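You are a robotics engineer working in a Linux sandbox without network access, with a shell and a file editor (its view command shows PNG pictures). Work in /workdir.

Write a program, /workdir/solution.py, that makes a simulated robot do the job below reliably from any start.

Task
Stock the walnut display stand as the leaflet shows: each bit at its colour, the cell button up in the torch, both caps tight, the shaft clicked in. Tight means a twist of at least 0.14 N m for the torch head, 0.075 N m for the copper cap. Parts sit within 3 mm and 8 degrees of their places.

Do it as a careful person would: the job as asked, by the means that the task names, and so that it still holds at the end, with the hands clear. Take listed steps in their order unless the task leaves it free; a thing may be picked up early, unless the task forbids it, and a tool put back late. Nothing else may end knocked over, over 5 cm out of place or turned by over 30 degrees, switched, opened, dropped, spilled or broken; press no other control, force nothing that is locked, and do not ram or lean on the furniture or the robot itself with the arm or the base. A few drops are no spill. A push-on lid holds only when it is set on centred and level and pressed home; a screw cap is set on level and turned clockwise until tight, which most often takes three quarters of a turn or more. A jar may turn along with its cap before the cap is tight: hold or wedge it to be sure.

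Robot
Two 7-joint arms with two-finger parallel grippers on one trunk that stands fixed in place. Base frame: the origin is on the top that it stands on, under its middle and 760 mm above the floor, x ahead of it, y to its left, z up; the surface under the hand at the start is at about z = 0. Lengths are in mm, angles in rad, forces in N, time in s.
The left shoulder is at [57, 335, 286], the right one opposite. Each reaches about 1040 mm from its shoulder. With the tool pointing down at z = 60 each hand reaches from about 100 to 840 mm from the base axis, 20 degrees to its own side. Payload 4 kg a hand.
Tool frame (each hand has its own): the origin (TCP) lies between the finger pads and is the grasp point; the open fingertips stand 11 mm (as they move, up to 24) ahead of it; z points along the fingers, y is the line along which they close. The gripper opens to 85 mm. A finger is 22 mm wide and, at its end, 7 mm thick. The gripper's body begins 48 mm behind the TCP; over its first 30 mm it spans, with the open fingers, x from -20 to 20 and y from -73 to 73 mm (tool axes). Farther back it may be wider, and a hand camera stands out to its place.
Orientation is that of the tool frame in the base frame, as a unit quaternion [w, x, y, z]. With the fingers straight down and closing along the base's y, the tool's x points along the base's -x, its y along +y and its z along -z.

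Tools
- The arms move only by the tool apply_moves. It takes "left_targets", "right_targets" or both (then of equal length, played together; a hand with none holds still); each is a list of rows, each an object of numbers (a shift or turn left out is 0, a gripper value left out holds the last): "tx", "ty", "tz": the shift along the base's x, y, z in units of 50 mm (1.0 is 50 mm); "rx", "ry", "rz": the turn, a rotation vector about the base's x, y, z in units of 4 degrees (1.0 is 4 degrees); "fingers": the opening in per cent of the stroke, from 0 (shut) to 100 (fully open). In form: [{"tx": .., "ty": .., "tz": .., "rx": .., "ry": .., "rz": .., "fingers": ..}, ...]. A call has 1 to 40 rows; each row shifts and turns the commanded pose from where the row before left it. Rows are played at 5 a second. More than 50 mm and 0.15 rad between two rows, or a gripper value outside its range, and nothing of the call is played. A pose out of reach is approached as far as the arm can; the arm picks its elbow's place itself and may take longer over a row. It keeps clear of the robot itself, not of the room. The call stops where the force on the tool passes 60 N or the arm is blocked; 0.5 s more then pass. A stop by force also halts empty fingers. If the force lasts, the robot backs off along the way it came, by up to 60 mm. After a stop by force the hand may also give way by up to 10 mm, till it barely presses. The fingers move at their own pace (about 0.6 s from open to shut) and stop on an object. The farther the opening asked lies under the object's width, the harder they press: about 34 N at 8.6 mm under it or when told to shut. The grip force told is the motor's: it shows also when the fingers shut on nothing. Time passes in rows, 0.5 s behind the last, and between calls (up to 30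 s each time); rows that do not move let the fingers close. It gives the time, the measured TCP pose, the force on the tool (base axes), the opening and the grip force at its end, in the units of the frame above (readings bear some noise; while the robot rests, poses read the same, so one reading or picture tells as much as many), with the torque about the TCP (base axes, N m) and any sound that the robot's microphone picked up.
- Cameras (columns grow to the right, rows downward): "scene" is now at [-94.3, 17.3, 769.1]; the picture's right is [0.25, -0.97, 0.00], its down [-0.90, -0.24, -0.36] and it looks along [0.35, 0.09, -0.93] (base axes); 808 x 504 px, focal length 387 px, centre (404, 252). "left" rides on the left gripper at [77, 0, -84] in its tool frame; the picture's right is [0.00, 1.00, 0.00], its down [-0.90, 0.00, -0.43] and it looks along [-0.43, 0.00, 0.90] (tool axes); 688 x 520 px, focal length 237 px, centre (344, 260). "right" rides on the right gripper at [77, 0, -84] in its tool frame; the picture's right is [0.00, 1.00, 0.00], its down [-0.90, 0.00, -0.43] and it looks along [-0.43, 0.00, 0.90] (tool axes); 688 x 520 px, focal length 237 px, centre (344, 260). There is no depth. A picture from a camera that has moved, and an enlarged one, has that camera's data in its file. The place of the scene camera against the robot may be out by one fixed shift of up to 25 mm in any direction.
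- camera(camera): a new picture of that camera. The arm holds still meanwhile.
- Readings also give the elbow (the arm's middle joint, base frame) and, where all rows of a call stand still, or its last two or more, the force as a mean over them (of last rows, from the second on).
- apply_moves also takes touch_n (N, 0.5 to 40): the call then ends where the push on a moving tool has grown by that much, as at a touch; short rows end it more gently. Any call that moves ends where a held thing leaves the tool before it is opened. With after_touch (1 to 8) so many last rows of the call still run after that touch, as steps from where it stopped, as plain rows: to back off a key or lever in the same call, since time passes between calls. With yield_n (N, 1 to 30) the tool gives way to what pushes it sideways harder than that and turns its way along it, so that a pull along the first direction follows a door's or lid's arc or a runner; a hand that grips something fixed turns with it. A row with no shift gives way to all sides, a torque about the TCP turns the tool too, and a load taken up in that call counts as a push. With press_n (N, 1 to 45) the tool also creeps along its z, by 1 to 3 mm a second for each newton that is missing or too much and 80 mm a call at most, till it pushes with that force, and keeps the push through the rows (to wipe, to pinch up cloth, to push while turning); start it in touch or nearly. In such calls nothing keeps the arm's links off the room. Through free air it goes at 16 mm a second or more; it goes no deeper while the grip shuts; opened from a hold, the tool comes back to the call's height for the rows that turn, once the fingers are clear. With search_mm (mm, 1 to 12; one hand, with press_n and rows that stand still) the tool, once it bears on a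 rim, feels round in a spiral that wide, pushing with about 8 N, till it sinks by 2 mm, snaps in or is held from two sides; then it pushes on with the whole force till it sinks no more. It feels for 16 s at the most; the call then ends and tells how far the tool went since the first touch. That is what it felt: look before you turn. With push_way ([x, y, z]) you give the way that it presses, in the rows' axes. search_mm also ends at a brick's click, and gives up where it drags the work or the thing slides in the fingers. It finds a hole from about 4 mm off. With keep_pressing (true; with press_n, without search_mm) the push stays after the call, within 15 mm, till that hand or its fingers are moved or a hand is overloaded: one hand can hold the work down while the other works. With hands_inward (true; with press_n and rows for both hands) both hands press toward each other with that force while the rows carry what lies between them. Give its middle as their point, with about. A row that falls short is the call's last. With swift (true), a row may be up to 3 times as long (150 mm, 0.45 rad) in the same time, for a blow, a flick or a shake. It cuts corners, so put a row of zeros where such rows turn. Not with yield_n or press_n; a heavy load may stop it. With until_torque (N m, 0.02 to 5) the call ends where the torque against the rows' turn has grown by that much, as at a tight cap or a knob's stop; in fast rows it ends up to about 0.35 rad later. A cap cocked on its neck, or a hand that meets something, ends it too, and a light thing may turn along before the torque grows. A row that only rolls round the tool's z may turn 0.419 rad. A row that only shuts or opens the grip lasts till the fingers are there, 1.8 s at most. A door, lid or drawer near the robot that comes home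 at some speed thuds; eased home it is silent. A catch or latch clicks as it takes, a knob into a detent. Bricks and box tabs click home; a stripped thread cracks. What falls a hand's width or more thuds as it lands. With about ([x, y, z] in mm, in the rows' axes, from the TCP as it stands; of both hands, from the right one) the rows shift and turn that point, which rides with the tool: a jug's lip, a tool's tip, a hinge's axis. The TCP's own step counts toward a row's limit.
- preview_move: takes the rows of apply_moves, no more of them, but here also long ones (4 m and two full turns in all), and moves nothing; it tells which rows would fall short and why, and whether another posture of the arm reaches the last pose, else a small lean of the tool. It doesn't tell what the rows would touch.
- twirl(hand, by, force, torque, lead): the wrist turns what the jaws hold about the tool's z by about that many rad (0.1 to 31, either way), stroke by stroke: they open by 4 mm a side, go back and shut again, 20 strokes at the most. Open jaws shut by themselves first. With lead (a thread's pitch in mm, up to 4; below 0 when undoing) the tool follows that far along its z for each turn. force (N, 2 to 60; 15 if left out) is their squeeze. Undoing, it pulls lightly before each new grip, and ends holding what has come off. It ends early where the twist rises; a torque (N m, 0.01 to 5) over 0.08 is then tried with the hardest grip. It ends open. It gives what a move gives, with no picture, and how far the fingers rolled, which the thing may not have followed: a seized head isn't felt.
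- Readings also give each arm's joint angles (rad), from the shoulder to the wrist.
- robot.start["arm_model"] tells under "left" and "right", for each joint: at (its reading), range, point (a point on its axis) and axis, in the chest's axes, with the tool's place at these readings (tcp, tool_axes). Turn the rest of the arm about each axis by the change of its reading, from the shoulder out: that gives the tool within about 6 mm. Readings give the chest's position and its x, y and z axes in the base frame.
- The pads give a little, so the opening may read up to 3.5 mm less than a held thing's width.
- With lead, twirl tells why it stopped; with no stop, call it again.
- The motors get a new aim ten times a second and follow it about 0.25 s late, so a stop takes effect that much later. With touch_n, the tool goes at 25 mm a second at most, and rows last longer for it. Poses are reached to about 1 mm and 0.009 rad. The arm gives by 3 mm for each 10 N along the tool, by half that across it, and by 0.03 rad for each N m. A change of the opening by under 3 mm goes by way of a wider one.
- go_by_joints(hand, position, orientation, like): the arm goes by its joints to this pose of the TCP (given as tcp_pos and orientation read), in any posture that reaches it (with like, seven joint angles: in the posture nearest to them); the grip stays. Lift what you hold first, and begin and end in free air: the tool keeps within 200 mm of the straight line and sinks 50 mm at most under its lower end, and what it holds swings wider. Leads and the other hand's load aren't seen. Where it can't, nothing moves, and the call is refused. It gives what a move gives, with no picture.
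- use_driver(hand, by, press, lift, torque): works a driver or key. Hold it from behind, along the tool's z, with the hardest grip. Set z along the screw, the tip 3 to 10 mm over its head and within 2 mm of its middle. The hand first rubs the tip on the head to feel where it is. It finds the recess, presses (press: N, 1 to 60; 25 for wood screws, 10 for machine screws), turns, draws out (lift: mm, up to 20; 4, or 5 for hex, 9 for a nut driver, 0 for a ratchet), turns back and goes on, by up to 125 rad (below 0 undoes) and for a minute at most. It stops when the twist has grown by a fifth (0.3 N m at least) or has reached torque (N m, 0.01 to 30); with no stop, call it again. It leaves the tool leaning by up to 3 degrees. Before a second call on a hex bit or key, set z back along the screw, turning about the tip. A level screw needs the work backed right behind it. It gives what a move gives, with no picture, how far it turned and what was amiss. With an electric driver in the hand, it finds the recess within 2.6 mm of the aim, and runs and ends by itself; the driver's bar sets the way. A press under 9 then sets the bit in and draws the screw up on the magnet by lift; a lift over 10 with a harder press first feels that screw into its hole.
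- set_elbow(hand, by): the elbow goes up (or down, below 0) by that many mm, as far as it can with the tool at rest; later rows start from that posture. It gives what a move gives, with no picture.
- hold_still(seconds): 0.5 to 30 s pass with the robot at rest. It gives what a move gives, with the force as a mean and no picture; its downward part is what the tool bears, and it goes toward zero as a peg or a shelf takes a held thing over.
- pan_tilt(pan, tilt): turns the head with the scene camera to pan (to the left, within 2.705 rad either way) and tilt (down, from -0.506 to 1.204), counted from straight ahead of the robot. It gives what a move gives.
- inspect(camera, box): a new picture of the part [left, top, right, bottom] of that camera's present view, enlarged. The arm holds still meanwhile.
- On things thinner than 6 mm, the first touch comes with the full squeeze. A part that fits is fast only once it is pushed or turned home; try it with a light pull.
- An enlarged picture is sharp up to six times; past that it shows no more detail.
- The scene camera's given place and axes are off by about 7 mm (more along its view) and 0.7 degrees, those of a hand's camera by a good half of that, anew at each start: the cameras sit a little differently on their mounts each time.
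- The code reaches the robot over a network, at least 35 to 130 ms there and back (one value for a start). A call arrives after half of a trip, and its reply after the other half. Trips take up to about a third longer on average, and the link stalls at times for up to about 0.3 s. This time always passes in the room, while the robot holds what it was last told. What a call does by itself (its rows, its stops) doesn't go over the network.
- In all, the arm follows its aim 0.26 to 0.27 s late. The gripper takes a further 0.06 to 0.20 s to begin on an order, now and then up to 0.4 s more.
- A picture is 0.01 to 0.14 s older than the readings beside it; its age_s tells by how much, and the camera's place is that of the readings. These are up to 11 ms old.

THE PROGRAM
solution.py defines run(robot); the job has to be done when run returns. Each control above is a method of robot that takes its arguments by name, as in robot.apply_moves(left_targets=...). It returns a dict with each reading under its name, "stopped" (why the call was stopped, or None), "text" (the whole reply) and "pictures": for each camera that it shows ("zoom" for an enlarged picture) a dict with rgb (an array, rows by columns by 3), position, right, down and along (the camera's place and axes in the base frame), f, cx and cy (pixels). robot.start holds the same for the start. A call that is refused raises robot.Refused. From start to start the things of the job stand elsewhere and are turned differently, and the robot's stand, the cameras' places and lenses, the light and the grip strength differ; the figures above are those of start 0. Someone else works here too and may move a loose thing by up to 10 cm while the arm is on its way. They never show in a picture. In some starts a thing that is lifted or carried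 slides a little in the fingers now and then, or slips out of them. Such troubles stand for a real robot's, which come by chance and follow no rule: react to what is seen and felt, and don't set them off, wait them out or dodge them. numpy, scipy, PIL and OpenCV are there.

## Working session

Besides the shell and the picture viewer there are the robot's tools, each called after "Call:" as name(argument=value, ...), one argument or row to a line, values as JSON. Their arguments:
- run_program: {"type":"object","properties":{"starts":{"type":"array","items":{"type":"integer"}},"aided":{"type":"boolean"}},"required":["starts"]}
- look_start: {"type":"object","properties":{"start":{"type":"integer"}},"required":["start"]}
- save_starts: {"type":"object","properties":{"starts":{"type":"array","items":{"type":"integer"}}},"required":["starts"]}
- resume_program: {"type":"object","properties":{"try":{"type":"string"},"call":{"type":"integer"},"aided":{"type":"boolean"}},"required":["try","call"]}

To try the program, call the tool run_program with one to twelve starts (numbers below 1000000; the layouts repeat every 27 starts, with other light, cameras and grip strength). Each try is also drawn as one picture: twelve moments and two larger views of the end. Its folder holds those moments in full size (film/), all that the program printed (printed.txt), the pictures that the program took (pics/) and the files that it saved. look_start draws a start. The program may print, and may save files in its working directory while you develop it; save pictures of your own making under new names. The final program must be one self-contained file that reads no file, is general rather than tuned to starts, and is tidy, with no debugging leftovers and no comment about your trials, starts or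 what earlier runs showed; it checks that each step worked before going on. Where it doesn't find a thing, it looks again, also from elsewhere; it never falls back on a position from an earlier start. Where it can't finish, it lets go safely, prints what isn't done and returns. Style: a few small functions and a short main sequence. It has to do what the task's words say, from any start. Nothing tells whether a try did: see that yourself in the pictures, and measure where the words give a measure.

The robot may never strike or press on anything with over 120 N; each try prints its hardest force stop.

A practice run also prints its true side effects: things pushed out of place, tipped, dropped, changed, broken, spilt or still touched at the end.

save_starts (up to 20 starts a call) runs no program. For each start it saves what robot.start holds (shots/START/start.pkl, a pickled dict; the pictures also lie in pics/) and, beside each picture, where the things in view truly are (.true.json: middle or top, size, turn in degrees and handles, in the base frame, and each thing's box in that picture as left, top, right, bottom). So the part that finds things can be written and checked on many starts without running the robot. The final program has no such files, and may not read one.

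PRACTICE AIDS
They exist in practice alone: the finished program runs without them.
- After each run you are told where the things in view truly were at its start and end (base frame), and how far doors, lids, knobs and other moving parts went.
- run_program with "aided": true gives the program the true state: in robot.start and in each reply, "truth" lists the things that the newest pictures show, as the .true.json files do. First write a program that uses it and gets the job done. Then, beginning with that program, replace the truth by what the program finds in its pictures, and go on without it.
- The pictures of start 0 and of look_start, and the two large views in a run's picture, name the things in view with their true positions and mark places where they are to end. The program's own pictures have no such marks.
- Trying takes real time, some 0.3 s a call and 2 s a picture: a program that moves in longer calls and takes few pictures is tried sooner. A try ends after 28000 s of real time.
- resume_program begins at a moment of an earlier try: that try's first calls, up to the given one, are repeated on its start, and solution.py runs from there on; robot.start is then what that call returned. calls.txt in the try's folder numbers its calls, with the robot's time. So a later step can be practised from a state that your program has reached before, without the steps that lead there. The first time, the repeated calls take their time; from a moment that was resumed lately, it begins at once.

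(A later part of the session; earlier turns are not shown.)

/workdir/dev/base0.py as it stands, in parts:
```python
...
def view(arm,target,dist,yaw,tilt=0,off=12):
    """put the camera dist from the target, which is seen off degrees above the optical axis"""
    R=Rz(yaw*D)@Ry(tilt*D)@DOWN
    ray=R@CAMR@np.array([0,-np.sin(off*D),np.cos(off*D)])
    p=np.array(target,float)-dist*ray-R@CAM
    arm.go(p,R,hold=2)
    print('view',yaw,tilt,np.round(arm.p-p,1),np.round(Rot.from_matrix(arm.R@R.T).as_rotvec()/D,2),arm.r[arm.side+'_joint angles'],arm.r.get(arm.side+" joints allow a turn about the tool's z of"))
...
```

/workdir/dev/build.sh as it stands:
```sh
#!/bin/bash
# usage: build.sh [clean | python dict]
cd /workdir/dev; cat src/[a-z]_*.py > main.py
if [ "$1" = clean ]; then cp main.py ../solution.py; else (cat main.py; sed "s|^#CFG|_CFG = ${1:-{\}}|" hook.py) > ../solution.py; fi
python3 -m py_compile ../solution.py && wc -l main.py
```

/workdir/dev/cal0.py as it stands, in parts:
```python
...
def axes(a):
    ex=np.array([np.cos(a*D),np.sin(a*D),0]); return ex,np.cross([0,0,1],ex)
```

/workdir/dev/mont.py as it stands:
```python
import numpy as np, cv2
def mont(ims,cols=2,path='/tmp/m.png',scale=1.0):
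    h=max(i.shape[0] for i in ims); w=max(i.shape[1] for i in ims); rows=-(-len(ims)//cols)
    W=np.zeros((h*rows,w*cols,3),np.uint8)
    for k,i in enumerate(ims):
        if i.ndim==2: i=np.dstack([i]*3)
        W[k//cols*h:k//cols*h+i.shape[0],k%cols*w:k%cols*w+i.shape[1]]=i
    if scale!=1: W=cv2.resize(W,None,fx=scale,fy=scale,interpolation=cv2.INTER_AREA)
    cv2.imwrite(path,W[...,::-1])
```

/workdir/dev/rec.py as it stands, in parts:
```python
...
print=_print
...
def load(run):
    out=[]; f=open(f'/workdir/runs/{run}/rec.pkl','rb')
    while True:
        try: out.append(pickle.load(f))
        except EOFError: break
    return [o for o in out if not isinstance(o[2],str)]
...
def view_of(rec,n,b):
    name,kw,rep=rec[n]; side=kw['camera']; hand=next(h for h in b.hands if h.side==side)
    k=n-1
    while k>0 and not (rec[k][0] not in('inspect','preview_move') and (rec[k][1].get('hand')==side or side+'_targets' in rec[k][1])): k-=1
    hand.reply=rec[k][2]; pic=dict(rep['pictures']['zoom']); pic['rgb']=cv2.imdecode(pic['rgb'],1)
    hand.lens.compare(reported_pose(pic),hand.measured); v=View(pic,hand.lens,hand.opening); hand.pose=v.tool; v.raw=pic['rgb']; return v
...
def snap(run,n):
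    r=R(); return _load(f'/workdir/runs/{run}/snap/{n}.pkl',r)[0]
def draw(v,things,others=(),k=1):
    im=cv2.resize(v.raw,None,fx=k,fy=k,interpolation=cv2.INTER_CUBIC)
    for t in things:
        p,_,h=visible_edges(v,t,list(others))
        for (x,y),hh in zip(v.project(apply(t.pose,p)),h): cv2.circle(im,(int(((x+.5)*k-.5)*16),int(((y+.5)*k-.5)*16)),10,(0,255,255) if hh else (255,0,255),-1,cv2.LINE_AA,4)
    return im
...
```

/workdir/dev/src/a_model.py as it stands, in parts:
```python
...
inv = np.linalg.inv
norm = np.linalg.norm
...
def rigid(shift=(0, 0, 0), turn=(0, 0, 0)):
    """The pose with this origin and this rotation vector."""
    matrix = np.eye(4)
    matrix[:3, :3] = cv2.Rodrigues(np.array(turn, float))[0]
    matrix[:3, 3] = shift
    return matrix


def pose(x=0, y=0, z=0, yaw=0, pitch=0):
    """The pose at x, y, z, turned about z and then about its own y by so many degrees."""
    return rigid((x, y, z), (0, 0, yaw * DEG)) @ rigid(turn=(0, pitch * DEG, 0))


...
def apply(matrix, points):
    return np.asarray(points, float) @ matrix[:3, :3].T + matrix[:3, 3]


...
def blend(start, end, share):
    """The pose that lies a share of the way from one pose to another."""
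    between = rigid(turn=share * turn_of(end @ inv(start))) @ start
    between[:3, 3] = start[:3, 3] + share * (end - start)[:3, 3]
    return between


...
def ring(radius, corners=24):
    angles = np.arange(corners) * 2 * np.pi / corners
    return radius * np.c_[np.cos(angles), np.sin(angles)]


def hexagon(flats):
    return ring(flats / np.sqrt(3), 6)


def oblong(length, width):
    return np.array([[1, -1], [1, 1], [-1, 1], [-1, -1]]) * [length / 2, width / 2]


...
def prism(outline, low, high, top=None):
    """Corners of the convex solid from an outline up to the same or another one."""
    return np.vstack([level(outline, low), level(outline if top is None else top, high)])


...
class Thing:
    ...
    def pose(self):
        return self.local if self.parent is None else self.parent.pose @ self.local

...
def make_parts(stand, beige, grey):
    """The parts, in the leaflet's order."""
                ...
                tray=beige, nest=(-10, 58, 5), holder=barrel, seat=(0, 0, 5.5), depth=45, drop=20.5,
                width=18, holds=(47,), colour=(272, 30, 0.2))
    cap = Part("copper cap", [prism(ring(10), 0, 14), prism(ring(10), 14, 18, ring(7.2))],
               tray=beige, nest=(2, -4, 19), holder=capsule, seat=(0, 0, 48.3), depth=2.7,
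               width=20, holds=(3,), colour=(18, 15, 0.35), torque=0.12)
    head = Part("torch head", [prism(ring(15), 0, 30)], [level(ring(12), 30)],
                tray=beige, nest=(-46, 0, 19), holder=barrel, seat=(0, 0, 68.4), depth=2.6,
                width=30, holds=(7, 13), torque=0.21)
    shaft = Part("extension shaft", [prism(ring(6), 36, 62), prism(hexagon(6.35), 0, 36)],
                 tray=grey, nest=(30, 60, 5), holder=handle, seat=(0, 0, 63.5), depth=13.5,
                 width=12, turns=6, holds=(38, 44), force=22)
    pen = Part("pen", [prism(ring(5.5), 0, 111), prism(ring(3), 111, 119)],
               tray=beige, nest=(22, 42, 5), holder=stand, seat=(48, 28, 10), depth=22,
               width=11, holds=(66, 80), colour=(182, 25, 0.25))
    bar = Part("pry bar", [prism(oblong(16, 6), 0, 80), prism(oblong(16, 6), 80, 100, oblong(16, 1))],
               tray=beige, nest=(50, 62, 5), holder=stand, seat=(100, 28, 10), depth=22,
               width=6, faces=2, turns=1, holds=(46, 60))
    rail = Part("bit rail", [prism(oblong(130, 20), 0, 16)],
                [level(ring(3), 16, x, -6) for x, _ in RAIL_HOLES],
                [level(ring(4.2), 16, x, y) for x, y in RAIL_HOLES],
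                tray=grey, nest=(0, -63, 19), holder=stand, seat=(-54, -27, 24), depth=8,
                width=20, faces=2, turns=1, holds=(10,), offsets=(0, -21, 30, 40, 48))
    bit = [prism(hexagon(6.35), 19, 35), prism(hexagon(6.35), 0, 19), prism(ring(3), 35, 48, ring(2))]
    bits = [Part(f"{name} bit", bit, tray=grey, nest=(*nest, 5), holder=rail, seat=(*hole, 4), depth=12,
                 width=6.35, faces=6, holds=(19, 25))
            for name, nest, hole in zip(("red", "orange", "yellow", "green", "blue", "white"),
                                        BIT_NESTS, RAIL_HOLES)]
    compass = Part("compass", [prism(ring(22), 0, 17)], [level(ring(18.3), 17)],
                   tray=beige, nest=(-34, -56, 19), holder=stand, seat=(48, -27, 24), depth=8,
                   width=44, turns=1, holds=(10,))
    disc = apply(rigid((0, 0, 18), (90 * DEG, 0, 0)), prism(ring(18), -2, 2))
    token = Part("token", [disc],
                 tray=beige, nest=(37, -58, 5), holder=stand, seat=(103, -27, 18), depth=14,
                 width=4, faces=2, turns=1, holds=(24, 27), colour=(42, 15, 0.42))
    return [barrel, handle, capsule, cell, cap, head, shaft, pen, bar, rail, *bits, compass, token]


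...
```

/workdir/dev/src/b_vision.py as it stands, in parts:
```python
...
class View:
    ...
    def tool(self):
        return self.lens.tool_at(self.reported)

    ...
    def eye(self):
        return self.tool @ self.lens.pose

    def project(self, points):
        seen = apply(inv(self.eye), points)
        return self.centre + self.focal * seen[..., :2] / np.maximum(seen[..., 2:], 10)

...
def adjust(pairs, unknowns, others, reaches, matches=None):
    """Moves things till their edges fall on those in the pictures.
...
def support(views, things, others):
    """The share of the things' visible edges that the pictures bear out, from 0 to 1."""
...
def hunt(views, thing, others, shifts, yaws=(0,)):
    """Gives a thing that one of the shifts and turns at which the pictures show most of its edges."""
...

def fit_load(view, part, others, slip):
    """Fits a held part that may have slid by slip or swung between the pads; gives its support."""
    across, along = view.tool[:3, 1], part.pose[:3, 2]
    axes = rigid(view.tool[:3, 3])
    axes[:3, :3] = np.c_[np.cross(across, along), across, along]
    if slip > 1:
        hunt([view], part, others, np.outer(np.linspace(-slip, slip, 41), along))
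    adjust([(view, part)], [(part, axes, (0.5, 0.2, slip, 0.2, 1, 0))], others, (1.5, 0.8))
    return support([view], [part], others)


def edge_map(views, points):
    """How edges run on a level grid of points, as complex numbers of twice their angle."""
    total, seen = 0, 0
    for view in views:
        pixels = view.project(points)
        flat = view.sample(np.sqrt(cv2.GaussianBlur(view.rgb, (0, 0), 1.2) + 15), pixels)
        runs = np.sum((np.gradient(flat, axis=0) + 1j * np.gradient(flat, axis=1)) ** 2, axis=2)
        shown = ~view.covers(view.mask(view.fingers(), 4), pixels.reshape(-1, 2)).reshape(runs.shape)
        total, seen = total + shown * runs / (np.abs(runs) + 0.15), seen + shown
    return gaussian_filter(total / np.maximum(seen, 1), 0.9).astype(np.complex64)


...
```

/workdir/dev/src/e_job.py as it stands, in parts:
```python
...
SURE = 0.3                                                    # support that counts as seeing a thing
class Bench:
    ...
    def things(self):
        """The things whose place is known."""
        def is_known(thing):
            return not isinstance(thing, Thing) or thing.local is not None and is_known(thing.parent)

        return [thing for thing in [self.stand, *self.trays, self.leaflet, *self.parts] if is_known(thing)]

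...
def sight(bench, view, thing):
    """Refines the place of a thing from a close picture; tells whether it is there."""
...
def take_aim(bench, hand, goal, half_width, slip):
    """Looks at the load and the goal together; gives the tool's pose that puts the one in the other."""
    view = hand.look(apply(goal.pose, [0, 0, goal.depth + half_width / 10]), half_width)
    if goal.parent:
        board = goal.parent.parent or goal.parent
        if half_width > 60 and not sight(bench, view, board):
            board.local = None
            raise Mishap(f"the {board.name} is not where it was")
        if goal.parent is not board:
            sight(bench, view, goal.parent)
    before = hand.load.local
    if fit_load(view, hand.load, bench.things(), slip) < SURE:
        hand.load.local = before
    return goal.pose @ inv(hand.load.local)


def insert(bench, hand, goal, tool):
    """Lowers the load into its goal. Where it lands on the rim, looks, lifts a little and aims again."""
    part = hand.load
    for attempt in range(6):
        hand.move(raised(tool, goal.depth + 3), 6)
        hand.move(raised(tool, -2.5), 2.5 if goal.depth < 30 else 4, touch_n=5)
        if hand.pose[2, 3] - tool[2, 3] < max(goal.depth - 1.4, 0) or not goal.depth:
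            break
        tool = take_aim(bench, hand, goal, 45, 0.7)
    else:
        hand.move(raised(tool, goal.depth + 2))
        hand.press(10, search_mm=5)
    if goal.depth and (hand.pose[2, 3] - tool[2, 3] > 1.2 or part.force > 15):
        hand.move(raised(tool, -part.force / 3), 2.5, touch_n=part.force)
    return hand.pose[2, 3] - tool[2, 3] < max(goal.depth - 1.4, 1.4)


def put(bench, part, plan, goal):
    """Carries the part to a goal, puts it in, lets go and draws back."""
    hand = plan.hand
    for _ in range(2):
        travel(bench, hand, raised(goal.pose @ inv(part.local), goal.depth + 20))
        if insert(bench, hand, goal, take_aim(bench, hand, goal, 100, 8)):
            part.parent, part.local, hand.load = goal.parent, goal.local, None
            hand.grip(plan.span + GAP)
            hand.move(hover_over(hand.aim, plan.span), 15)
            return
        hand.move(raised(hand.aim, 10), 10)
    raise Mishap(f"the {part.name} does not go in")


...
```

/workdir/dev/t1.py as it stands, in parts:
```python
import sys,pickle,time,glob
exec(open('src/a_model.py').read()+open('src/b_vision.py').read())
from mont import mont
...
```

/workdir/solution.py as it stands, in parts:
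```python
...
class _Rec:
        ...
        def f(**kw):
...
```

```bash
cd /workdir/dev; for s in 1 7 9; do echo S$s; ./lg 016_start$s 30 400 | grep "=====\|fit_load\|insert\|PRINT\|match_bits\|support" | cut -c1-150 | sed -E 's/^\[ ?([0-9]+) [0-9.]+\]/\1/' | tr '\n' ';' | sed 's/=====/\n/g; s/fit_load [a-z ]*/L/g; s/support \[[^]]*\]/s/g; s/insert [a-z ]*//g; s/ moved//g' | sed -E 's/;[0-9]+ /; /g'; echo; done
```

```text
S1
39 
 pen; s 0.70; L0.60 [ 0.79 -0.15 -4.14] [ 0.14 -0.04 0.04]; True off [ 0.07 -0.07 4.54] depth 22; s 0.70; 
 pry bar; s 0.52; L0.46 [ 0.18 0.11 -2.7 ] [0.04 0.01 0. ]; True off [-0.24 0.19 2.63] depth 22; s 0.56; 
 bit rail; match_bits [('red bit',(0,-22),6),('orange bit',(42,16),22),('yellow bit',(-42,16),47),('green bit',(-42,-22),107),('blue bit',(0,16),-136; s 0.66; L0.66 [ 0.86 0.07 -0.03] [ 0.16 -0.85 -0. ]; L0.60 [ 0.32 -0.01 -0.46] [ 0.17 -0.71 0. ]; L0.58 [ 1.28 0.22 -1.72] [0.05 0.92 0. ]; True off [ 0.19 -0.72 1.53] depth 8; s 0.23; 
 red bit; s 0.43; L0.28 [ 0.32 0.09 -2.88] [-0.05 0.34 -0. ]; True off [-0.38 1.39 0.62] depth 12; s 0.27; 
 orange bit; s 0.47; L0.50 [ 0.89 0.06 -1.75] [0.03 1.07 0. ]; True off [-0.1 0.88 2.72] depth 12; s 0.66; 
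 yellow bit; s 0.52; L0.44 [ 0.9 0.19 -2.18] [-0.06 1.01 -0. ]; True off [0.06 1.24 3.09] depth 12; s 0.47; 
 green bit; s 0.46; L0.47 [ 0.87 0.2 -1.45] [-0.04 0.93 0. ]; True off [1.04 0.51 2.2 ] depth 12; s 0.24; 
 blue bit; s 0.36; L0.53 [ 0.79 -0.02 -3.11] [ 0.05 0.94 -0. ]; L0.45 [ 0.43 0.08 -0.1 ] [ 0.03 0.61 -0. ]; L0.45 [-0.32 -0.04 0.15] [ 0.11 -0.44 -0. ]; L0.45 [-0.18 0.01 0.09] [-0.03 -0.24 0. ]; L0.46 [-0.16 0.01 -0. ] [-0.05 -0.3 0. ]; L0.44 [-0.01 0. -0.01] [ 0.01 -0.11 -0. ]; L0.46 [ 0.05 -0.02 -0.06] [ 0.05 0.1 -0. ]; True off [-0.97 2.26 3.32] depth 12; s 0.28; 
 white bit; s 0.51; L0.45 [ 0.97 0.01 -3.21] [ 0.13 1.17 -0. ]; L0.40 [-0.45 0.07 0.26] [-0.01 -0.74 -0. ]; L0.38 [-0.19 -0.02 0.09] [-0. -0.32 -0. ]; L0.42 [ 0.37 -0.03 -0.22] [0.03 0.59 0. ]; L0.38 [ 0.48 -0.03 -0.06] [0.04 0.61 0. ]; L0.35 [-0.36 0.06 -0.24] [-0.04 -0.3 0. ]; L0.38 [-0.22 0.05 0.1 ] [-0.12 -0.41 0. ]; True off [0.4 1.05 3.95] depth 12; s 0.38; 
 compass; s 0.59; L0.56 [-0.89 -0.18 0.45] [ 0.19 -1.77 0. ]; True off [-0.42 0.56 1.6 ] depth 8; s 0.40; 
 token; s 0.68; L0.55 [-0.1 0.06 -0.61] [-0.19 -0.05 0. ]; True off [0.32 0. 4.57] depth 14; s 0.19; 
 token;
S7
39 
 pen; s 0.64; L0.60 [-2.46 -0.01 -0.53] [ 0.07 -1.56 -0. ]; True off [0.44 0.11 0.3 ] depth 22; s 0.62; 
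 pry bar; s 0.58; L0.56 [ 0.01 -0.01 -3.68] [-0.02 -0.08 -0. ]; True off [0.16 0.16 3.8 ] depth 22; s 0.51; 
 bit rail; match_bits [('red bit',(0,-22),7),('orange bit',(42,16),24),('yellow bit',(-42,16),49),('green bit',(-42,-22),106),('blue bit',(0,16),-136; s 0.63; L0.65 [-0.3 -0.01 1.05] [ 0.32 -0.18 -0. ]; True off [ 0.26 -0.57 1.86] depth 8; s 0.24; 
 red bit; s 0.47; L0.40 [ 0.71 -0.03 -2.29] [-0.06 0.67 0. ]; L0.50 [-0.13 0.05 0.29] [ 0.02 -0.24 -0. ]; L0.50 [ 0.08 0. -0.08] [ 0.06 0.18 -0. ]; L0.50 [-0.04 0.03 0.07] [ 0. 0.01 -0. ]; L0.48 [-0.08 0. 0.11] [ 0. -0.07 -0. ]; L0.52 [-0.13 -0.07 0.15] [ 0.05 -0.02 -0. ]; L0.49 [-0.09 0.03 0.12] [ 0.02 -0.05 -0. ]; True off [-0.19 1.01 3.71] depth 12; s 0.42; 
 orange bit; s 0.49; L0.47 [ 0.62 0.16 -1.85] [-0.03 0.63 -0. ]; True off [0.06 0.48 3. ] depth 12; s 0.56; 
 yellow bit; s 0.54; L0.41 [ 0.91 0.08 -2.4 ] [-0.04 1.06 -0. ]; L0.42 [-0.29 -0.06 0.18] [ 0.14 -0.36 -0. ]; L0.39 [ 0.14 -0.02 0.07] [ 0.06 0.17 -0. ]; True off [-0.15 0.95 2.81] depth 12; s 0.55; 
 green bit; s 0.42; L0.44 [ 0.7 0.02 -2.26] [-0.03 0.72 -0. ]; L0.42 [-0.08 0.03 -0.03] [ 0.04 -0.08 -0. ]; L0.42 [ 0.04 0.01 -0.03] [-0.03 0.06 0. ]; L0.47 [-0.04 0.01 0.12] [ 0.04 -0.08 -0. ]; L0.47 [-0.1 -0.06 0.02] [ 0.07 -0.07 -0. ]; True off [-0.42 0.8 3.68] depth 12; s 0.49; 
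 blue bit; s 0.36; L0.52 [ 0.83 0.06 -2.45] [0.12 1.04 0. ]; True off [0.17 1.15 3.73] depth 12; s 0.51; 
 white bit; s 0.43; L0.39 [ 0.3 0. -2.12] [0.06 0.49 0. ]; True off [0.25 0.69 3.16] depth 12; s 0.53; 
 compass; s 0.54; L0.53 [-0.74 -0.02 0.17] [ 0.02 -1.49 0. ]; True off [-0.42 0.01 1.46] depth 8; s 0.41; 
 token; s 0.66; L0.44 [ 0.14 0.01 -1.01] [-0.04 0.08 0. ]; True off [-0.31 -0.38 4.87] depth 14; s 0.13; 
 token;
S9
38 
 pen; s 0.70; L0.67 [-1.52 -0.04 -2.88] [ 0.08 -0.99 0. ]; True off [0.46 1.03 2.57] depth 22; s 0.45; 
 pry bar; s 0.60; L0.49 [-0.06 0.14 -1.43] [-0.13 0.09 0. ]; True off [-0.15 -0.13 1.61] depth 22; s 0.42; 
 bit rail; match_bits [('red bit',(0,-22),5),('orange bit',(42,16),18),('yellow bit',(-42,16),48),('green bit',(-42,-22),105),('blue bit',(0,16),-136; s 0.68; L0.67 [-0.25 -0.13 -0.52] [ 0.4 -0.13 0. ]; L0.57 [ 0.07 0.12 -0.24] [ 0.14 -0.62 -0. ]; True off [-0.06 -0.72 2.41] depth 8; s 0.27; 
 red bit; s 0.43; L0.41 [ 0.82 0.06 -2.65] [-0.11 1.04 0. ]; L0.52 [ 0.03 -0.04 -0.19] [-0.17 0.02 0. ]; L0.55 [-0.05 0.04 0.02] [-0.15 -0.07 0. ]; L0.52 [ 0. 0.03 -0.02] [-0.01 -0.07 0. ]; L0.55 [ 0.02 0.01 -0.02] [-0.04 -0.01 0. ]; L0.54 [ 0.02 -0.03 -0.05] [-0.02 0.03 0. ]; L0.56 [ 0.04 0.02 -0.04] [-0.02 0.03 0. ]; True off [-2.09 2.16 2.15] depth 12; s 0.35; 
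 orange bit; s 0.49; L0.47 [ 0.88 0.13 -1.9 ] [-0.13 1.11 -0. ]; True off [-0.32 0.96 2.98] depth 12; s 0.52; 
 yellow bit; s 0.49; L0.41 [ 0.53 0.07 -2.42] [ 0.08 0.6 -0. ]; L0.38 [ 0.17 0.05 -0.06] [-0.21 0.14 0. ]; L0.41 [ 0.12 -0.05 -0.03] [-0.01 0.15 0. ]; L0.30 [ 0.05 0. -0.17] [-0.05 0.05 0. ]; L0.35 [-0.19 0.01 -0.01] [-0.08 -0.34 0. ]; True off [0.04 0.6 2.62] depth 12; s 0.59; 
 green bit; s 0.41; L0.51 [ 0.77 0.01 -3.72] [-0.03 0.88 0. ]; True off [-0.59 1.08 3.74] depth 12; s 0.51; 
 blue bit; s 0.41; L0.51 [ 0.87 -0.01 -1.79] [0.11 1.05 0. ]; L0.40 [ 0.13 0.06 -0.2 ] [-0.15 0.17 0. ]; L0.40 [-0.02 0.03 -0.09] [-0.09 -0.12 0. ]; L0.43 [-0.89 0.02 0.23] [-0.04 -1.38 0. ]; L0.45 [ 0.15 0.01 -0.13] [-0.04 0.11 -0. ]; L0.42 [-0.21 -0.01 -0.02] [ 0.02 -0.35 0. ]; L0.41 [-0.75 0.02 0.24] [-0.04 -1.2 0. ]; True off [-1.43 -1.4 0.25] depth 12; s 0.12; 
 white bit; s 0.46; L0.42 [ 0.93 0.03 -2.87] [-0.01 1.21 -0. ]; True off [-0.38 0.73 3.51] depth 12; s 0.46; 
 compass; s 0.59; L0.58 [-0.88 0.09 -0.03] [ 0.06 -1.3 0. ]; True off [0.32 0.25 1.88] depth 8; s 0.41; 
 token; s 0.60; L0.42 [ 0.32 0.56 -2.68] [-0.32 0.24 -0. ]; True off [ 0.54 -0.58 9.07] depth 14; s 0.38; 
 token;
```

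```bash
cd /workdir/dev; cat >> rec.py <<'E'
def held(run):
    """(part name, view, nominal part) for the first put-hover picture of every part in a run"""
    import re
    rec=load(run); log=open(f'/workdir/runs/{run}/log.txt').read().split('\n'); sn=sorted(int(f[:-4]) for f in _os.listdir(f'/workdir/runs/{run}/snap')); out=[]; seen=set()
    for l in log:
        m=re.match(r'\[ *(\d+) .*fit_load ([a-z ]+) \d',l)
        if m and m[2] not in seen:
            seen.add(m[2]); n=int(m[1]); b=snap(run,max(s for s in sn if s<n)); p=next(q for q in b.parts if q.name==m[2])
            new=next(q for q in make_parts(b.stand,*b.trays) if q.name==p.name); p.solids,p.lines,p.holes=new.solids,new.lines,new.holes
            v=view_of(rec,n,b); h=next(h for h in b.hands if h.side==rec[n][1]['camera'])
            g=max(k for k in range(n) if rec[k][0]=='apply_moves' and [r.get('fingers') for r in rec[k][1].get(h.side+'_targets',[])]==[0])
            i=max(k for k in range(g) if rec[k][0]=='inspect'); vi=view_of(rec,i,b); car=p.parent or p; sight(b,vi,car)
            h.reply=rec[g][2]; loc=inv(h.measured)@p.pose; loc[1,3]=0; h.pose=v.tool; p.parent,p.local=h,loc
            out.append((p,v,b))
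    return out
E
cat > a.py <<'E'
exec(open('rec.py').read())
ims=[]
for p,v,b in held('016_start1')+held('016_start0'):
    if p.name in ('green bit','blue bit','yellow bit','white bit'): continue
    x,y=v.project(apply(p.pose,[0,0,8])); s=v.focal/norm(v.eye[:3,3]-p.pose[:3,3]); S=440; k=S/(s*max(p.width*1.5,30)*(1.6 if p.name in('token','bit rail') else 1))
    ims.append(cv2.warpAffine(draw(v,[p],(),k=k),np.float32([[1,0,S/2-x*k],[0,1,S/2-y*k]]),(S,S)))
cv2.imwrite('/tmp/m.png',np.vstack([np.hstack(ims[k:k+3]) for k in (0,3,6)])[...,::-1])
E
python3 a.py
```

```text
(no output)
```

View /tmp/m.png

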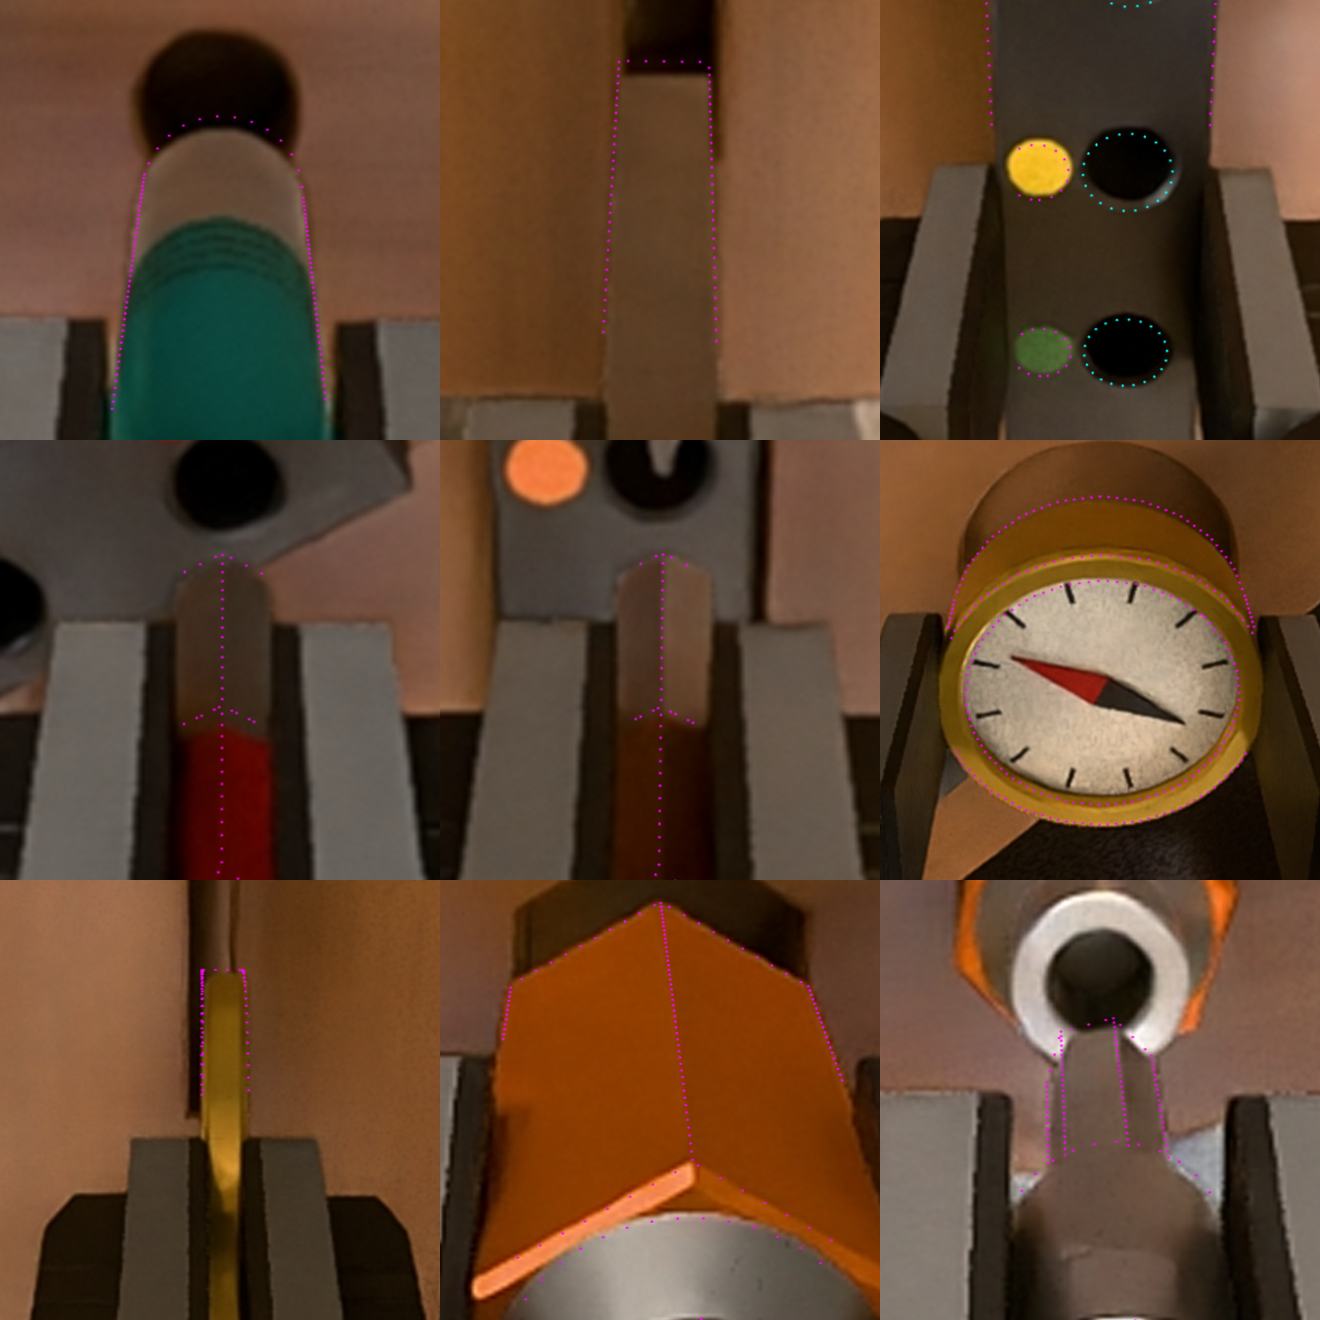

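```bash
cd /workdir/dev; cat > a.py <<'E'
exec(open('rec.py').read())
import collections
out=collections.defaultdict(list)
for run in sys.argv[1:]:
  for p,v,b in held(run):
    o=b.things(); across,along=v.tool[:3,1],p.pose[:3,2]; axes=rigid(v.tool[:3,3]); axes[:3,:3]=np.c_[np.cross(across,along),across,along]; l0=p.local; P0=p.pose
    r=[]; sol=p.solids
    for ss in ([sol] if 'bit' not in p.name or 'rail' in p.name else [sol[:1],[prism(hexagon(6.35),0,40)]]):
      p.solids=ss
      adjust([(v,p)],[(p,axes,(3,1,0,0,0,0))],o,(1.5,.8)); d=axes[:3,:3].T@(p.pose-P0)[:3,3]; d[0]*=np.sign(axes[:3,0]@v.tool[:3,0]); r+=[d[0],d[1],support([v],[p],o)]; p.local=l0
    out['bit' if p.name.endswith('bit') else p.name].append(r)
for k,r in out.items(): print(k); print(np.array(r).T)
E
python3 a.py 016_start1 016_start7 016_start9 016_start0; for s in 1 7 9; do ./lg 016_start$s 30 400 | grep "refit bit rail\|slide stand" | cut -d' ' -f3- | tr '\n' ' ' | sed 's/refit bit rail/R/g; s/slide stand/S/g; s/,0.0 / /g; s/ t0.0//g' | cut -c1-900; echo; done
```

```text
pen
[[-0.64 -2.07 -0.88]
 [-0.06  0.06  0.08]
 [ 0.63  0.6   0.63]]
pry bar
[[-0.98 -1.06 -0.69]
 [ 0.15 -0.02  0.04]
 [ 0.43  0.53  0.48]]
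bit rail
[[ 0.52 -0.19 -0.05]
 [ 0.17  0.04 -0.05]
 [ 0.63  0.64  0.61]]
bit
[[-1.34 -0.39 -0.89 -0.22 -1.15 -0.32 -0.78 -0.91 -1.05 -1.42 -1.34 -0.94 -1.28 -1.22 -0.77 -1.35 -1.41 -1.42]
 [ 0.13  0.16  0.17  0.7   0.03  0.28  0.49  0.42  0.32  0.63  0.18  0.2  -0.21  0.07  0.36  0.09  0.05  0.  ]
 [ 0.19  0.34  0.31  0.36  0.18  0.31  0.06  0.36  0.25  0.36  0.28  0.23  0.29  0.3   0.28  0.23  0.26  0.15]
 [-0.36  0.12 -0.25  0.4  -0.56 -0.41 -1.02 -0.14 -0.54 -0.77 -0.64 -0.97 -0.45 -0.53 -0.78  0.13 -1.11 -0.28]
 [ 0.08  0.1   0.22  0.24 -0.04  0.11  0.12  0.27  0.2   0.19  0.15  0.04  0.06  0.17  0.13  0.03  0.03  0.05]
 [ 0.23  0.45  0.42  0.32  0.38  0.42  0.25  0.42  0.36  0.3   0.34  0.38  0.32  0.43  0.39  0.34  0.4   0.38]]
compass
[[-0.15 -0.58 -0.79]
 [-0.13 -0.06  0.11]
 [ 0.49  0.47  0.53]]
token
[[-0.96 -1.01  1.2 ]
 [ 0.06 -0.01  0.54]
 [ 0.54  0.44  0.53]]
driver handle
[[ 0.13]
 [-0.07]
 [ 0.6 ]]
extension shaft
[[-0.3 ]
 [ 0.16]
 [ 0.5 ]]
78.6] S 0.52 (258.6,-15.2 y-87.2) 110.8] S 0.64 (258.6,-15.4 y-87.0) 133.6] S 0.73 (259.2,-15.5 y-87.1) 177.8] S 0.63 (258.1,-15.6 y-87.1) S 0.57 (258.6,-15.9 y-86.9) R 0.53 (229.3,35.1,24.0 y-87.1) S 0.66 (258.8,-15.5 y-87.0) R 0.40 (228.3,35.3,24.0 y-87.2) S 0.67 (258.7,-15.4 y-87.0) R 0.52 (228.2,35.7,24.0 y-87.3) S 0.68 (258.8,-15.7 y-87.0) R 0.52 (228.4,35.7,24.0 y-87.2) S 0.71 (259.0,-15.4 y-87.0) R 0.40 (229.5,36.0,24.0 y-87.1) R 0.41 (230.0,35.8,24.0 y-87.1) R 0.35 (229.4,35.9,24.0 y-86.8) R 0.43 (229.7,35.8,24.0 y-86.7) R 0.45 (229.9,35.8,24.0 y-86.7) R 0.42 (229.7,35.6,24.0 y-86.8) R 0.47 (229.5,36.0,24.0 y-86.6) S 0.73 (258.8,-15.5 y-87.0) R 0.41 (228.9,36.8,24.0 y-86.6) R 0.30 (228.6,36.7,24.0 y-86.5) R 0.34 (229.0,36.6,24.0 y-86.5) R 0.45 (229.5,36.7,24.0 y-86.6) R 0.46 (229.6,36.6,24.0 y-86.8) R 0.45 (229.8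,36.4,24.0 y-86.8) R 0.43 (229.7,36.4,24.0 y-86.8) S 0.76 (259.0,-15

78.4] S 0.54 (258.6,0.8 y-87.6) 109.3] S 0.66 (258.6,1.2 y-87.5) 131.0] S 0.67 (259.0,0.8 y-87.6) 173.0] S 0.67 (258.3,0.7 y-87.7) S 0.58 (258.8,0.6 y-87.5) R 0.56 (230.3,52.5,24.0 y-87.6) R 0.52 (230.8,53.3,24.0 y-87.5) R 0.52 (231.0,53.4,24.0 y-87.6) R 0.54 (230.8,53.4,24.0 y-87.7) R 0.54 (230.8,53.4,24.0 y-87.5) R 0.53 (231.1,53.5,24.0 y-87.3) R 0.54 (231.0,53.4,24.0 y-87.4) S 0.60 (258.6,0.9 y-87.6) R 0.52 (230.3,52.3,24.0 y-87.6) S 0.64 (258.7,0.3 y-87.6) R 0.63 (230.2,51.8,24.0 y-87.5) R 0.61 (230.1,51.6,24.0 y-87.6) R 0.54 (230.0,51.8,24.0 y-87.8) S 0.74 (258.5,0.5 y-87.6) R 0.68 (230.0,52.2,24.0 y-87.5) R 0.62 (229.9,51.8,24.0 y-87.6) R 0.58 (230.1,51.6,24.0 y-87.7) R 0.56 (229.9,51.5,24.0 y-87.8) R 0.59 (229.9,52.0,24.0 y-87.8) S 0.71 (258.5,0.7 y-87.6) R 0.64 (230.1,52.2,24.0 y-87.5) S 0.72 (258.5,0.5 y-87.6) R 0.61 (230.0,51.9,24.0 y-87.5) S 0.72 (258.5,1.1 y-87.7) S 0.64 (259

77.0] S 0.66 (243.3,-5.9 y-62.9) 106.1] S 0.70 (243.8,-6.1 y-63.0) 129.2] S 0.72 (243.9,-5.8 y-63.0) 172.8] S 0.67 (244.1,-6.2 y-62.8) S 0.62 (244.2,-6.5 y-62.9) R 0.60 (197.4,28.7,24.0 y-62.6) R 0.48 (197.7,28.9,24.0 y-62.4) R 0.49 (197.9,29.1,24.0 y-62.4) R 0.49 (198.0,28.7,24.0 y-62.8) R 0.49 (198.0,29.0,24.0 y-62.7) R 0.46 (197.7,29.4,24.0 y-62.6) R 0.48 (197.7,29.4,24.0 y-62.9) S 0.63 (244.2,-6.6 y-62.8) R 0.46 (196.2,29.3,24.0 y-63.0) S 0.67 (243.5,-6.1 y-62.9) R 0.50 (196.2,28.8,24.0 y-63.0) R 0.46 (196.5,28.4,24.0 y-63.0) R 0.45 (196.5,28.2,24.0 y-62.8) R 0.46 (196.4,28.3,24.0 y-62.9) R 0.42 (196.3,28.5,24.0 y-62.8) S 0.68 (243.9,-6.4 y-62.9) R 0.53 (196.3,28.8,24.0 y-62.7) S 0.71 (243.9,-6.3 y-62.9) R 0.49 (196.2,29.0,24.0 y-62.8) R 0.48 (196.4,28.4,24.0 y-62.7) R 0.46 (196.4,28.4,24.0 y-62.5) R 0.43 (196.6,28.5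,24.0 y-62.5) R 0.45 (196.3,28.4,24.0 y-62.5) R 0.45 (196.4,28.6,24.
```

```bash
cd /workdir/dev; ls ../shots | tr '\n' ' '; ls ../shots/3/pics; cat > a.py <<'E'
import json,glob,cv2,numpy as np
ims=[]
for n in range(27):
    best=None
    for f in glob.glob(f'../shots/{n}/pics/*.true.json'):
        j=json.load(open(f)); 
        T=j if isinstance(j,list) else j.get('things',j)
        for t in (T if isinstance(T,list) else [dict(v,name=k) for k,v in T.items()]):
            if 'cell' in t['name']:
                b=t['box']; a=max(b[2]-b[0],b[3]-b[1])
                if best is None or a>best[0]: best=(a,f,b)
    if not best: ims.append(np.zeros((150,150,3),np.uint8)); continue
    a,f,b=best; im=cv2.imread(f.replace('.true.json','.png')); x,y=(b[0]+b[2])/2,(b[1]+b[3])/2; k=150/(a*1.2)
    im=cv2.warpAffine(im,np.float32([[k,0,75-x*k],[0,k,75-y*k]]),(150,150),flags=cv2.INTER_CUBIC); cv2.putText(im,str(n),(2,14),0,.5,(0,255,255)); ims.append(im)
cv2.imwrite('/tmp/m.png',np.vstack([np.hstack(ims[k:k+9]) for k in (0,9,18)]))
E
python3 a.py
```

```text
0 1 10 11 12 13 14 15 16 17 18 19 2 20 21 22 23 24 25 26 3 4 5 6 7 8 9 000_left.json
000_left.png
000_left.true.json
000_right.json
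000_right.png
000_right.true.json
000_scene.json
000_scene.png
000_scene.true.jsonTraceback (most recent call last):
  File "/workdir/dev/a.py", line 10, in <module>
    b=t['box']; a=max(b[2]-b[0],b[3]-b[1])
      ~^^^^^^^
KeyError: 'box'
```

View /tmp/m.png

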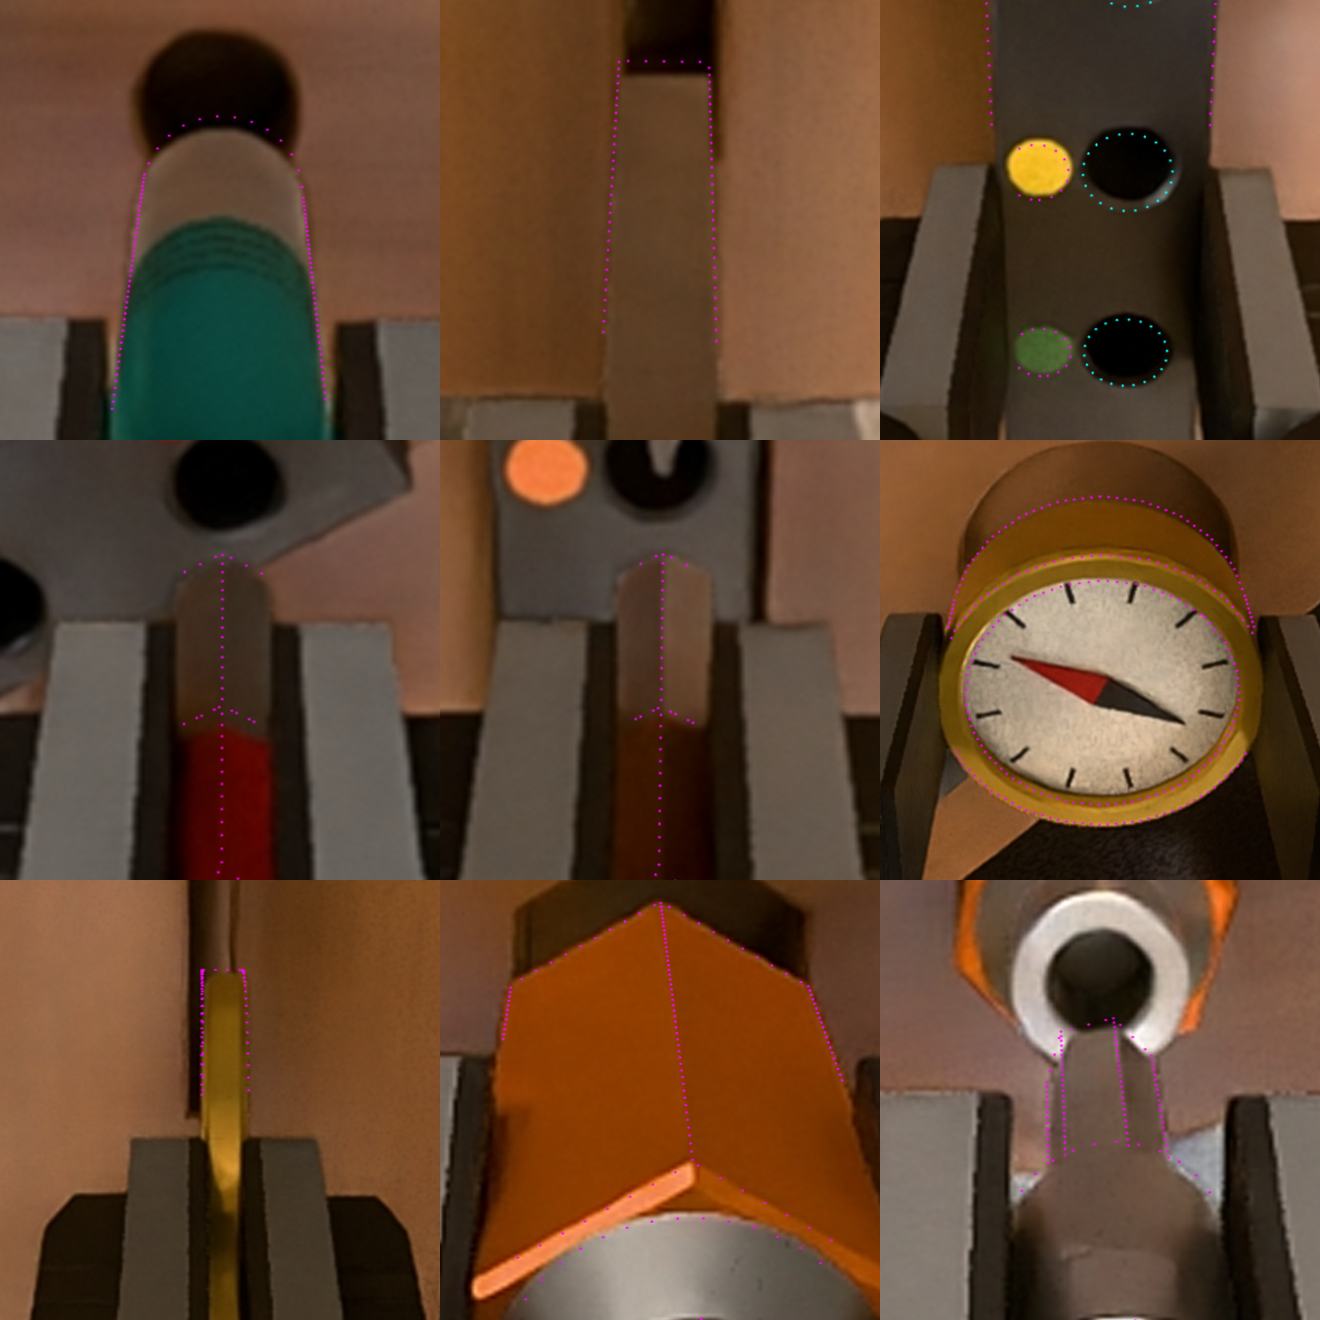

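```bash
cd /workdir/dev; head -c 400 ../shots/3/pics/000_scene.true.json; sed -i "s/b=t\['box'\]/b=next(v for k,v in t.items() if 'box' in k or 'pict' in k)/" a.py; python3 a.py && echo ok
```

```text
{"time_s": 0.0, "things": [{"name": "walnut display stand", "centre": [186.0, -81.0, 16.0], "size": [260.0, 116.0, 32.0], "yaw": -95.0, "tilt": 0, "foot_top_z": [0.0, 32.0], "box": [340, 284, 521, 428]}, {"name": "torch barrel", "centre": [307.0, -58.0, 36.0], "size": [28.0, 24.0, 71.0], "yaw": -167.0, "tilt": 0, "foot_top_z": [0.0, 71.0], "box": [360, 284, 378, 325]}, {"name": "driver handle", "cTraceback (most recent call last):
  File "/workdir/dev/a.py", line 10, in <module>
    b=next(v for k,v in t.items() if 'box' in k or 'pict' in k); a=max(b[2]-b[0],b[3]-b[1])
StopIteration
```

```bash
cd /workdir/dev; python3 - <<'E'
import json,glob,collections
c=collections.defaultdict(list)
for n in range(27):
    seen={}
    for f in glob.glob(f'../shots/{n}/pics/*.true.json'):
        for t in json.load(open(f))['things']: seen[t['name']]=t
    for k,t in seen.items():
        if t.get('tilt'): c[k].append((n,t['tilt']))
    if n==0: print([(k,t.get('size')) for k,t in seen.items()])
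    if 'purple cell' not in seen: print('no cell',n)
print(dict(c))
E
```

```text
[('walnut display stand', [260.0, 116.0, 32.0]), ('torch barrel', [28.0, 24.0, 71.0]), ('driver handle', [24.0, 21.0, 77.0]), ('copper capsule', [20.0, 17.0, 51.0]), ('pocket pen', [11.0, 11.0, 119.0]), ('mini pry bar', [16.0, 6.0, 100.0]), ('purple cell', [18.0, 18.0, 65.0]), ('bit rail', [130.0, 20.0, 16.0]), ('long red bit', [7.0, 6.0, 50.0]), ('long orange bit', [7.0, 6.0, 50.0]), ('long yellow bit', [7.0, 6.0, 50.0]), ('long green bit', [7.0, 6.0, 50.0]), ('long blue bit', [7.0, 6.0, 50.0]), ('long white bit', [7.0, 6.0, 50.0]), ('brass compass', [44.0, 44.0, 17.0]), ('brass token', [36.0, 4.0, 36.0])]
{'brass token': [(0, 2), (1, 2), (2, 2), (3, 2), (4, 2), (5, 2), (6, 2), (7, 2), (9, 2), (10, 2), (11, 2), (12, 2), (13, 2), (14, 2), (15, 2), (16, 2), (17, 2), (18, 2), (19, 2), (20, 2), (21, 1), (22, 2), (23, 2), (24, 2), (25, 2), (26, 2)], 'driver handle': [(3, 90)], 'copper capsule': [(6, 90), (21, 90)], 'small cross bit': [(22, 90)]}
```

```bash
cd /workdir/dev; python3 - <<'E'
p='src/a_model.py'; s=open(p).read()
for a,b in [("prism(hexagon(6.35), 0, 36)],\n","prism(hexagon(6.35), 0.6, 36)],\n"),
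 ("prism(ring(5.5), 0, 111)","prism(ring(5.5), 2, 111)"),("[prism(oblong(16, 6), 0, 80)","[prism(oblong(16, 6), 2, 80)"),
 ("seat=(-54, -27, 24), depth=8","seat=(-54, -27, 26), depth=6"),("seat=(48, -27, 24), depth=8","seat=(48, -27, 26), depth=6"),
 ("seat=(103, -27, 18), depth=14","seat=(103, -27, 22), depth=10"),("seat=(*hole, 4), depth=12","seat=(*hole, 3), depth=13"),
 ("prism(hexagon(6.35), 19, 35), prism(hexagon(6.35), 0, 19), prism(ring(3), 35, 48, ring(2))","prism(hexagon(6.35), 20.5, 35), prism(hexagon(6.35), 0.7, 20.5), prism(ring(3), 35, 50, ring(2))"),
 ("prism(ring(22), 0, 17)","prism(ring(22), 0.7, 17)"),("prism(ring(18), -2, 2)","prism(ring(17.5), -2, 2)")]:
    assert a in s,a; s=s.replace(a,b)
open(p,'w').write(s)
p='src/b_vision.py'; s=open(p).read()
a=s.index('def fit_load('); b=s.index('def edge_map(')
s=s[:a]+'''def fit_load(view, part, others, slip):
    """Fits a held part that may have slid by as much as slip, or swung, between the pads."""
    before, across, along = part.local, view.tool[:3, 1], part.pose[:3, 2]
    axes = rigid(view.tool[:3, 3])
    axes[:3, :3] = np.c_[np.cross(across, along), across, along]

    def fit(spread):
        adjust([(view, part)], [(part, axes, (0.4, 0.2, spread, 0.2, 0.4, 0))], others, (1.2, 0.8))
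        return support([view], [part], others)

    score = fit(0.2)
    steady, part.local = blend(before, part.local, 0.6), before
    if slip:
        hunt([view], part, others, np.outer(np.linspace(-slip, slip, 41), along))
    if not slip or fit(1) < score + 0.1:
        part.local = steady
    return support([view], [part], others)


'''+s[b:]
open(p,'w').write(s)
p='src/e_job.py'; s=open(p).read()
s=s.replace('''    before = hand.load.local
    if fit_load(view, hand.load, bench.things(), slip) < SURE:
        hand.load.local = before
''','''    fit_load(view, hand.load, bench.things(), slip)
''').replace("take_aim(bench, hand, goal, 45, 0.7)","take_aim(bench, hand, goal, 45, 0)").replace("take_aim(bench, hand, goal, 100, 8)","take_aim(bench, hand, goal, 100, 10)")
s=s.replace("< max(goal.depth - 1.4, 1.4)\n","< max(goal.depth / 3, 1.4)\n")
open(p,'w').write(s)
E
./build.sh "{'maxbad':7}"; git add -A src hook.py; git commit -qm "peck insertion, seats"
```

```text
1411 main.py
bash: git: command not found
bash: git: command not found
```

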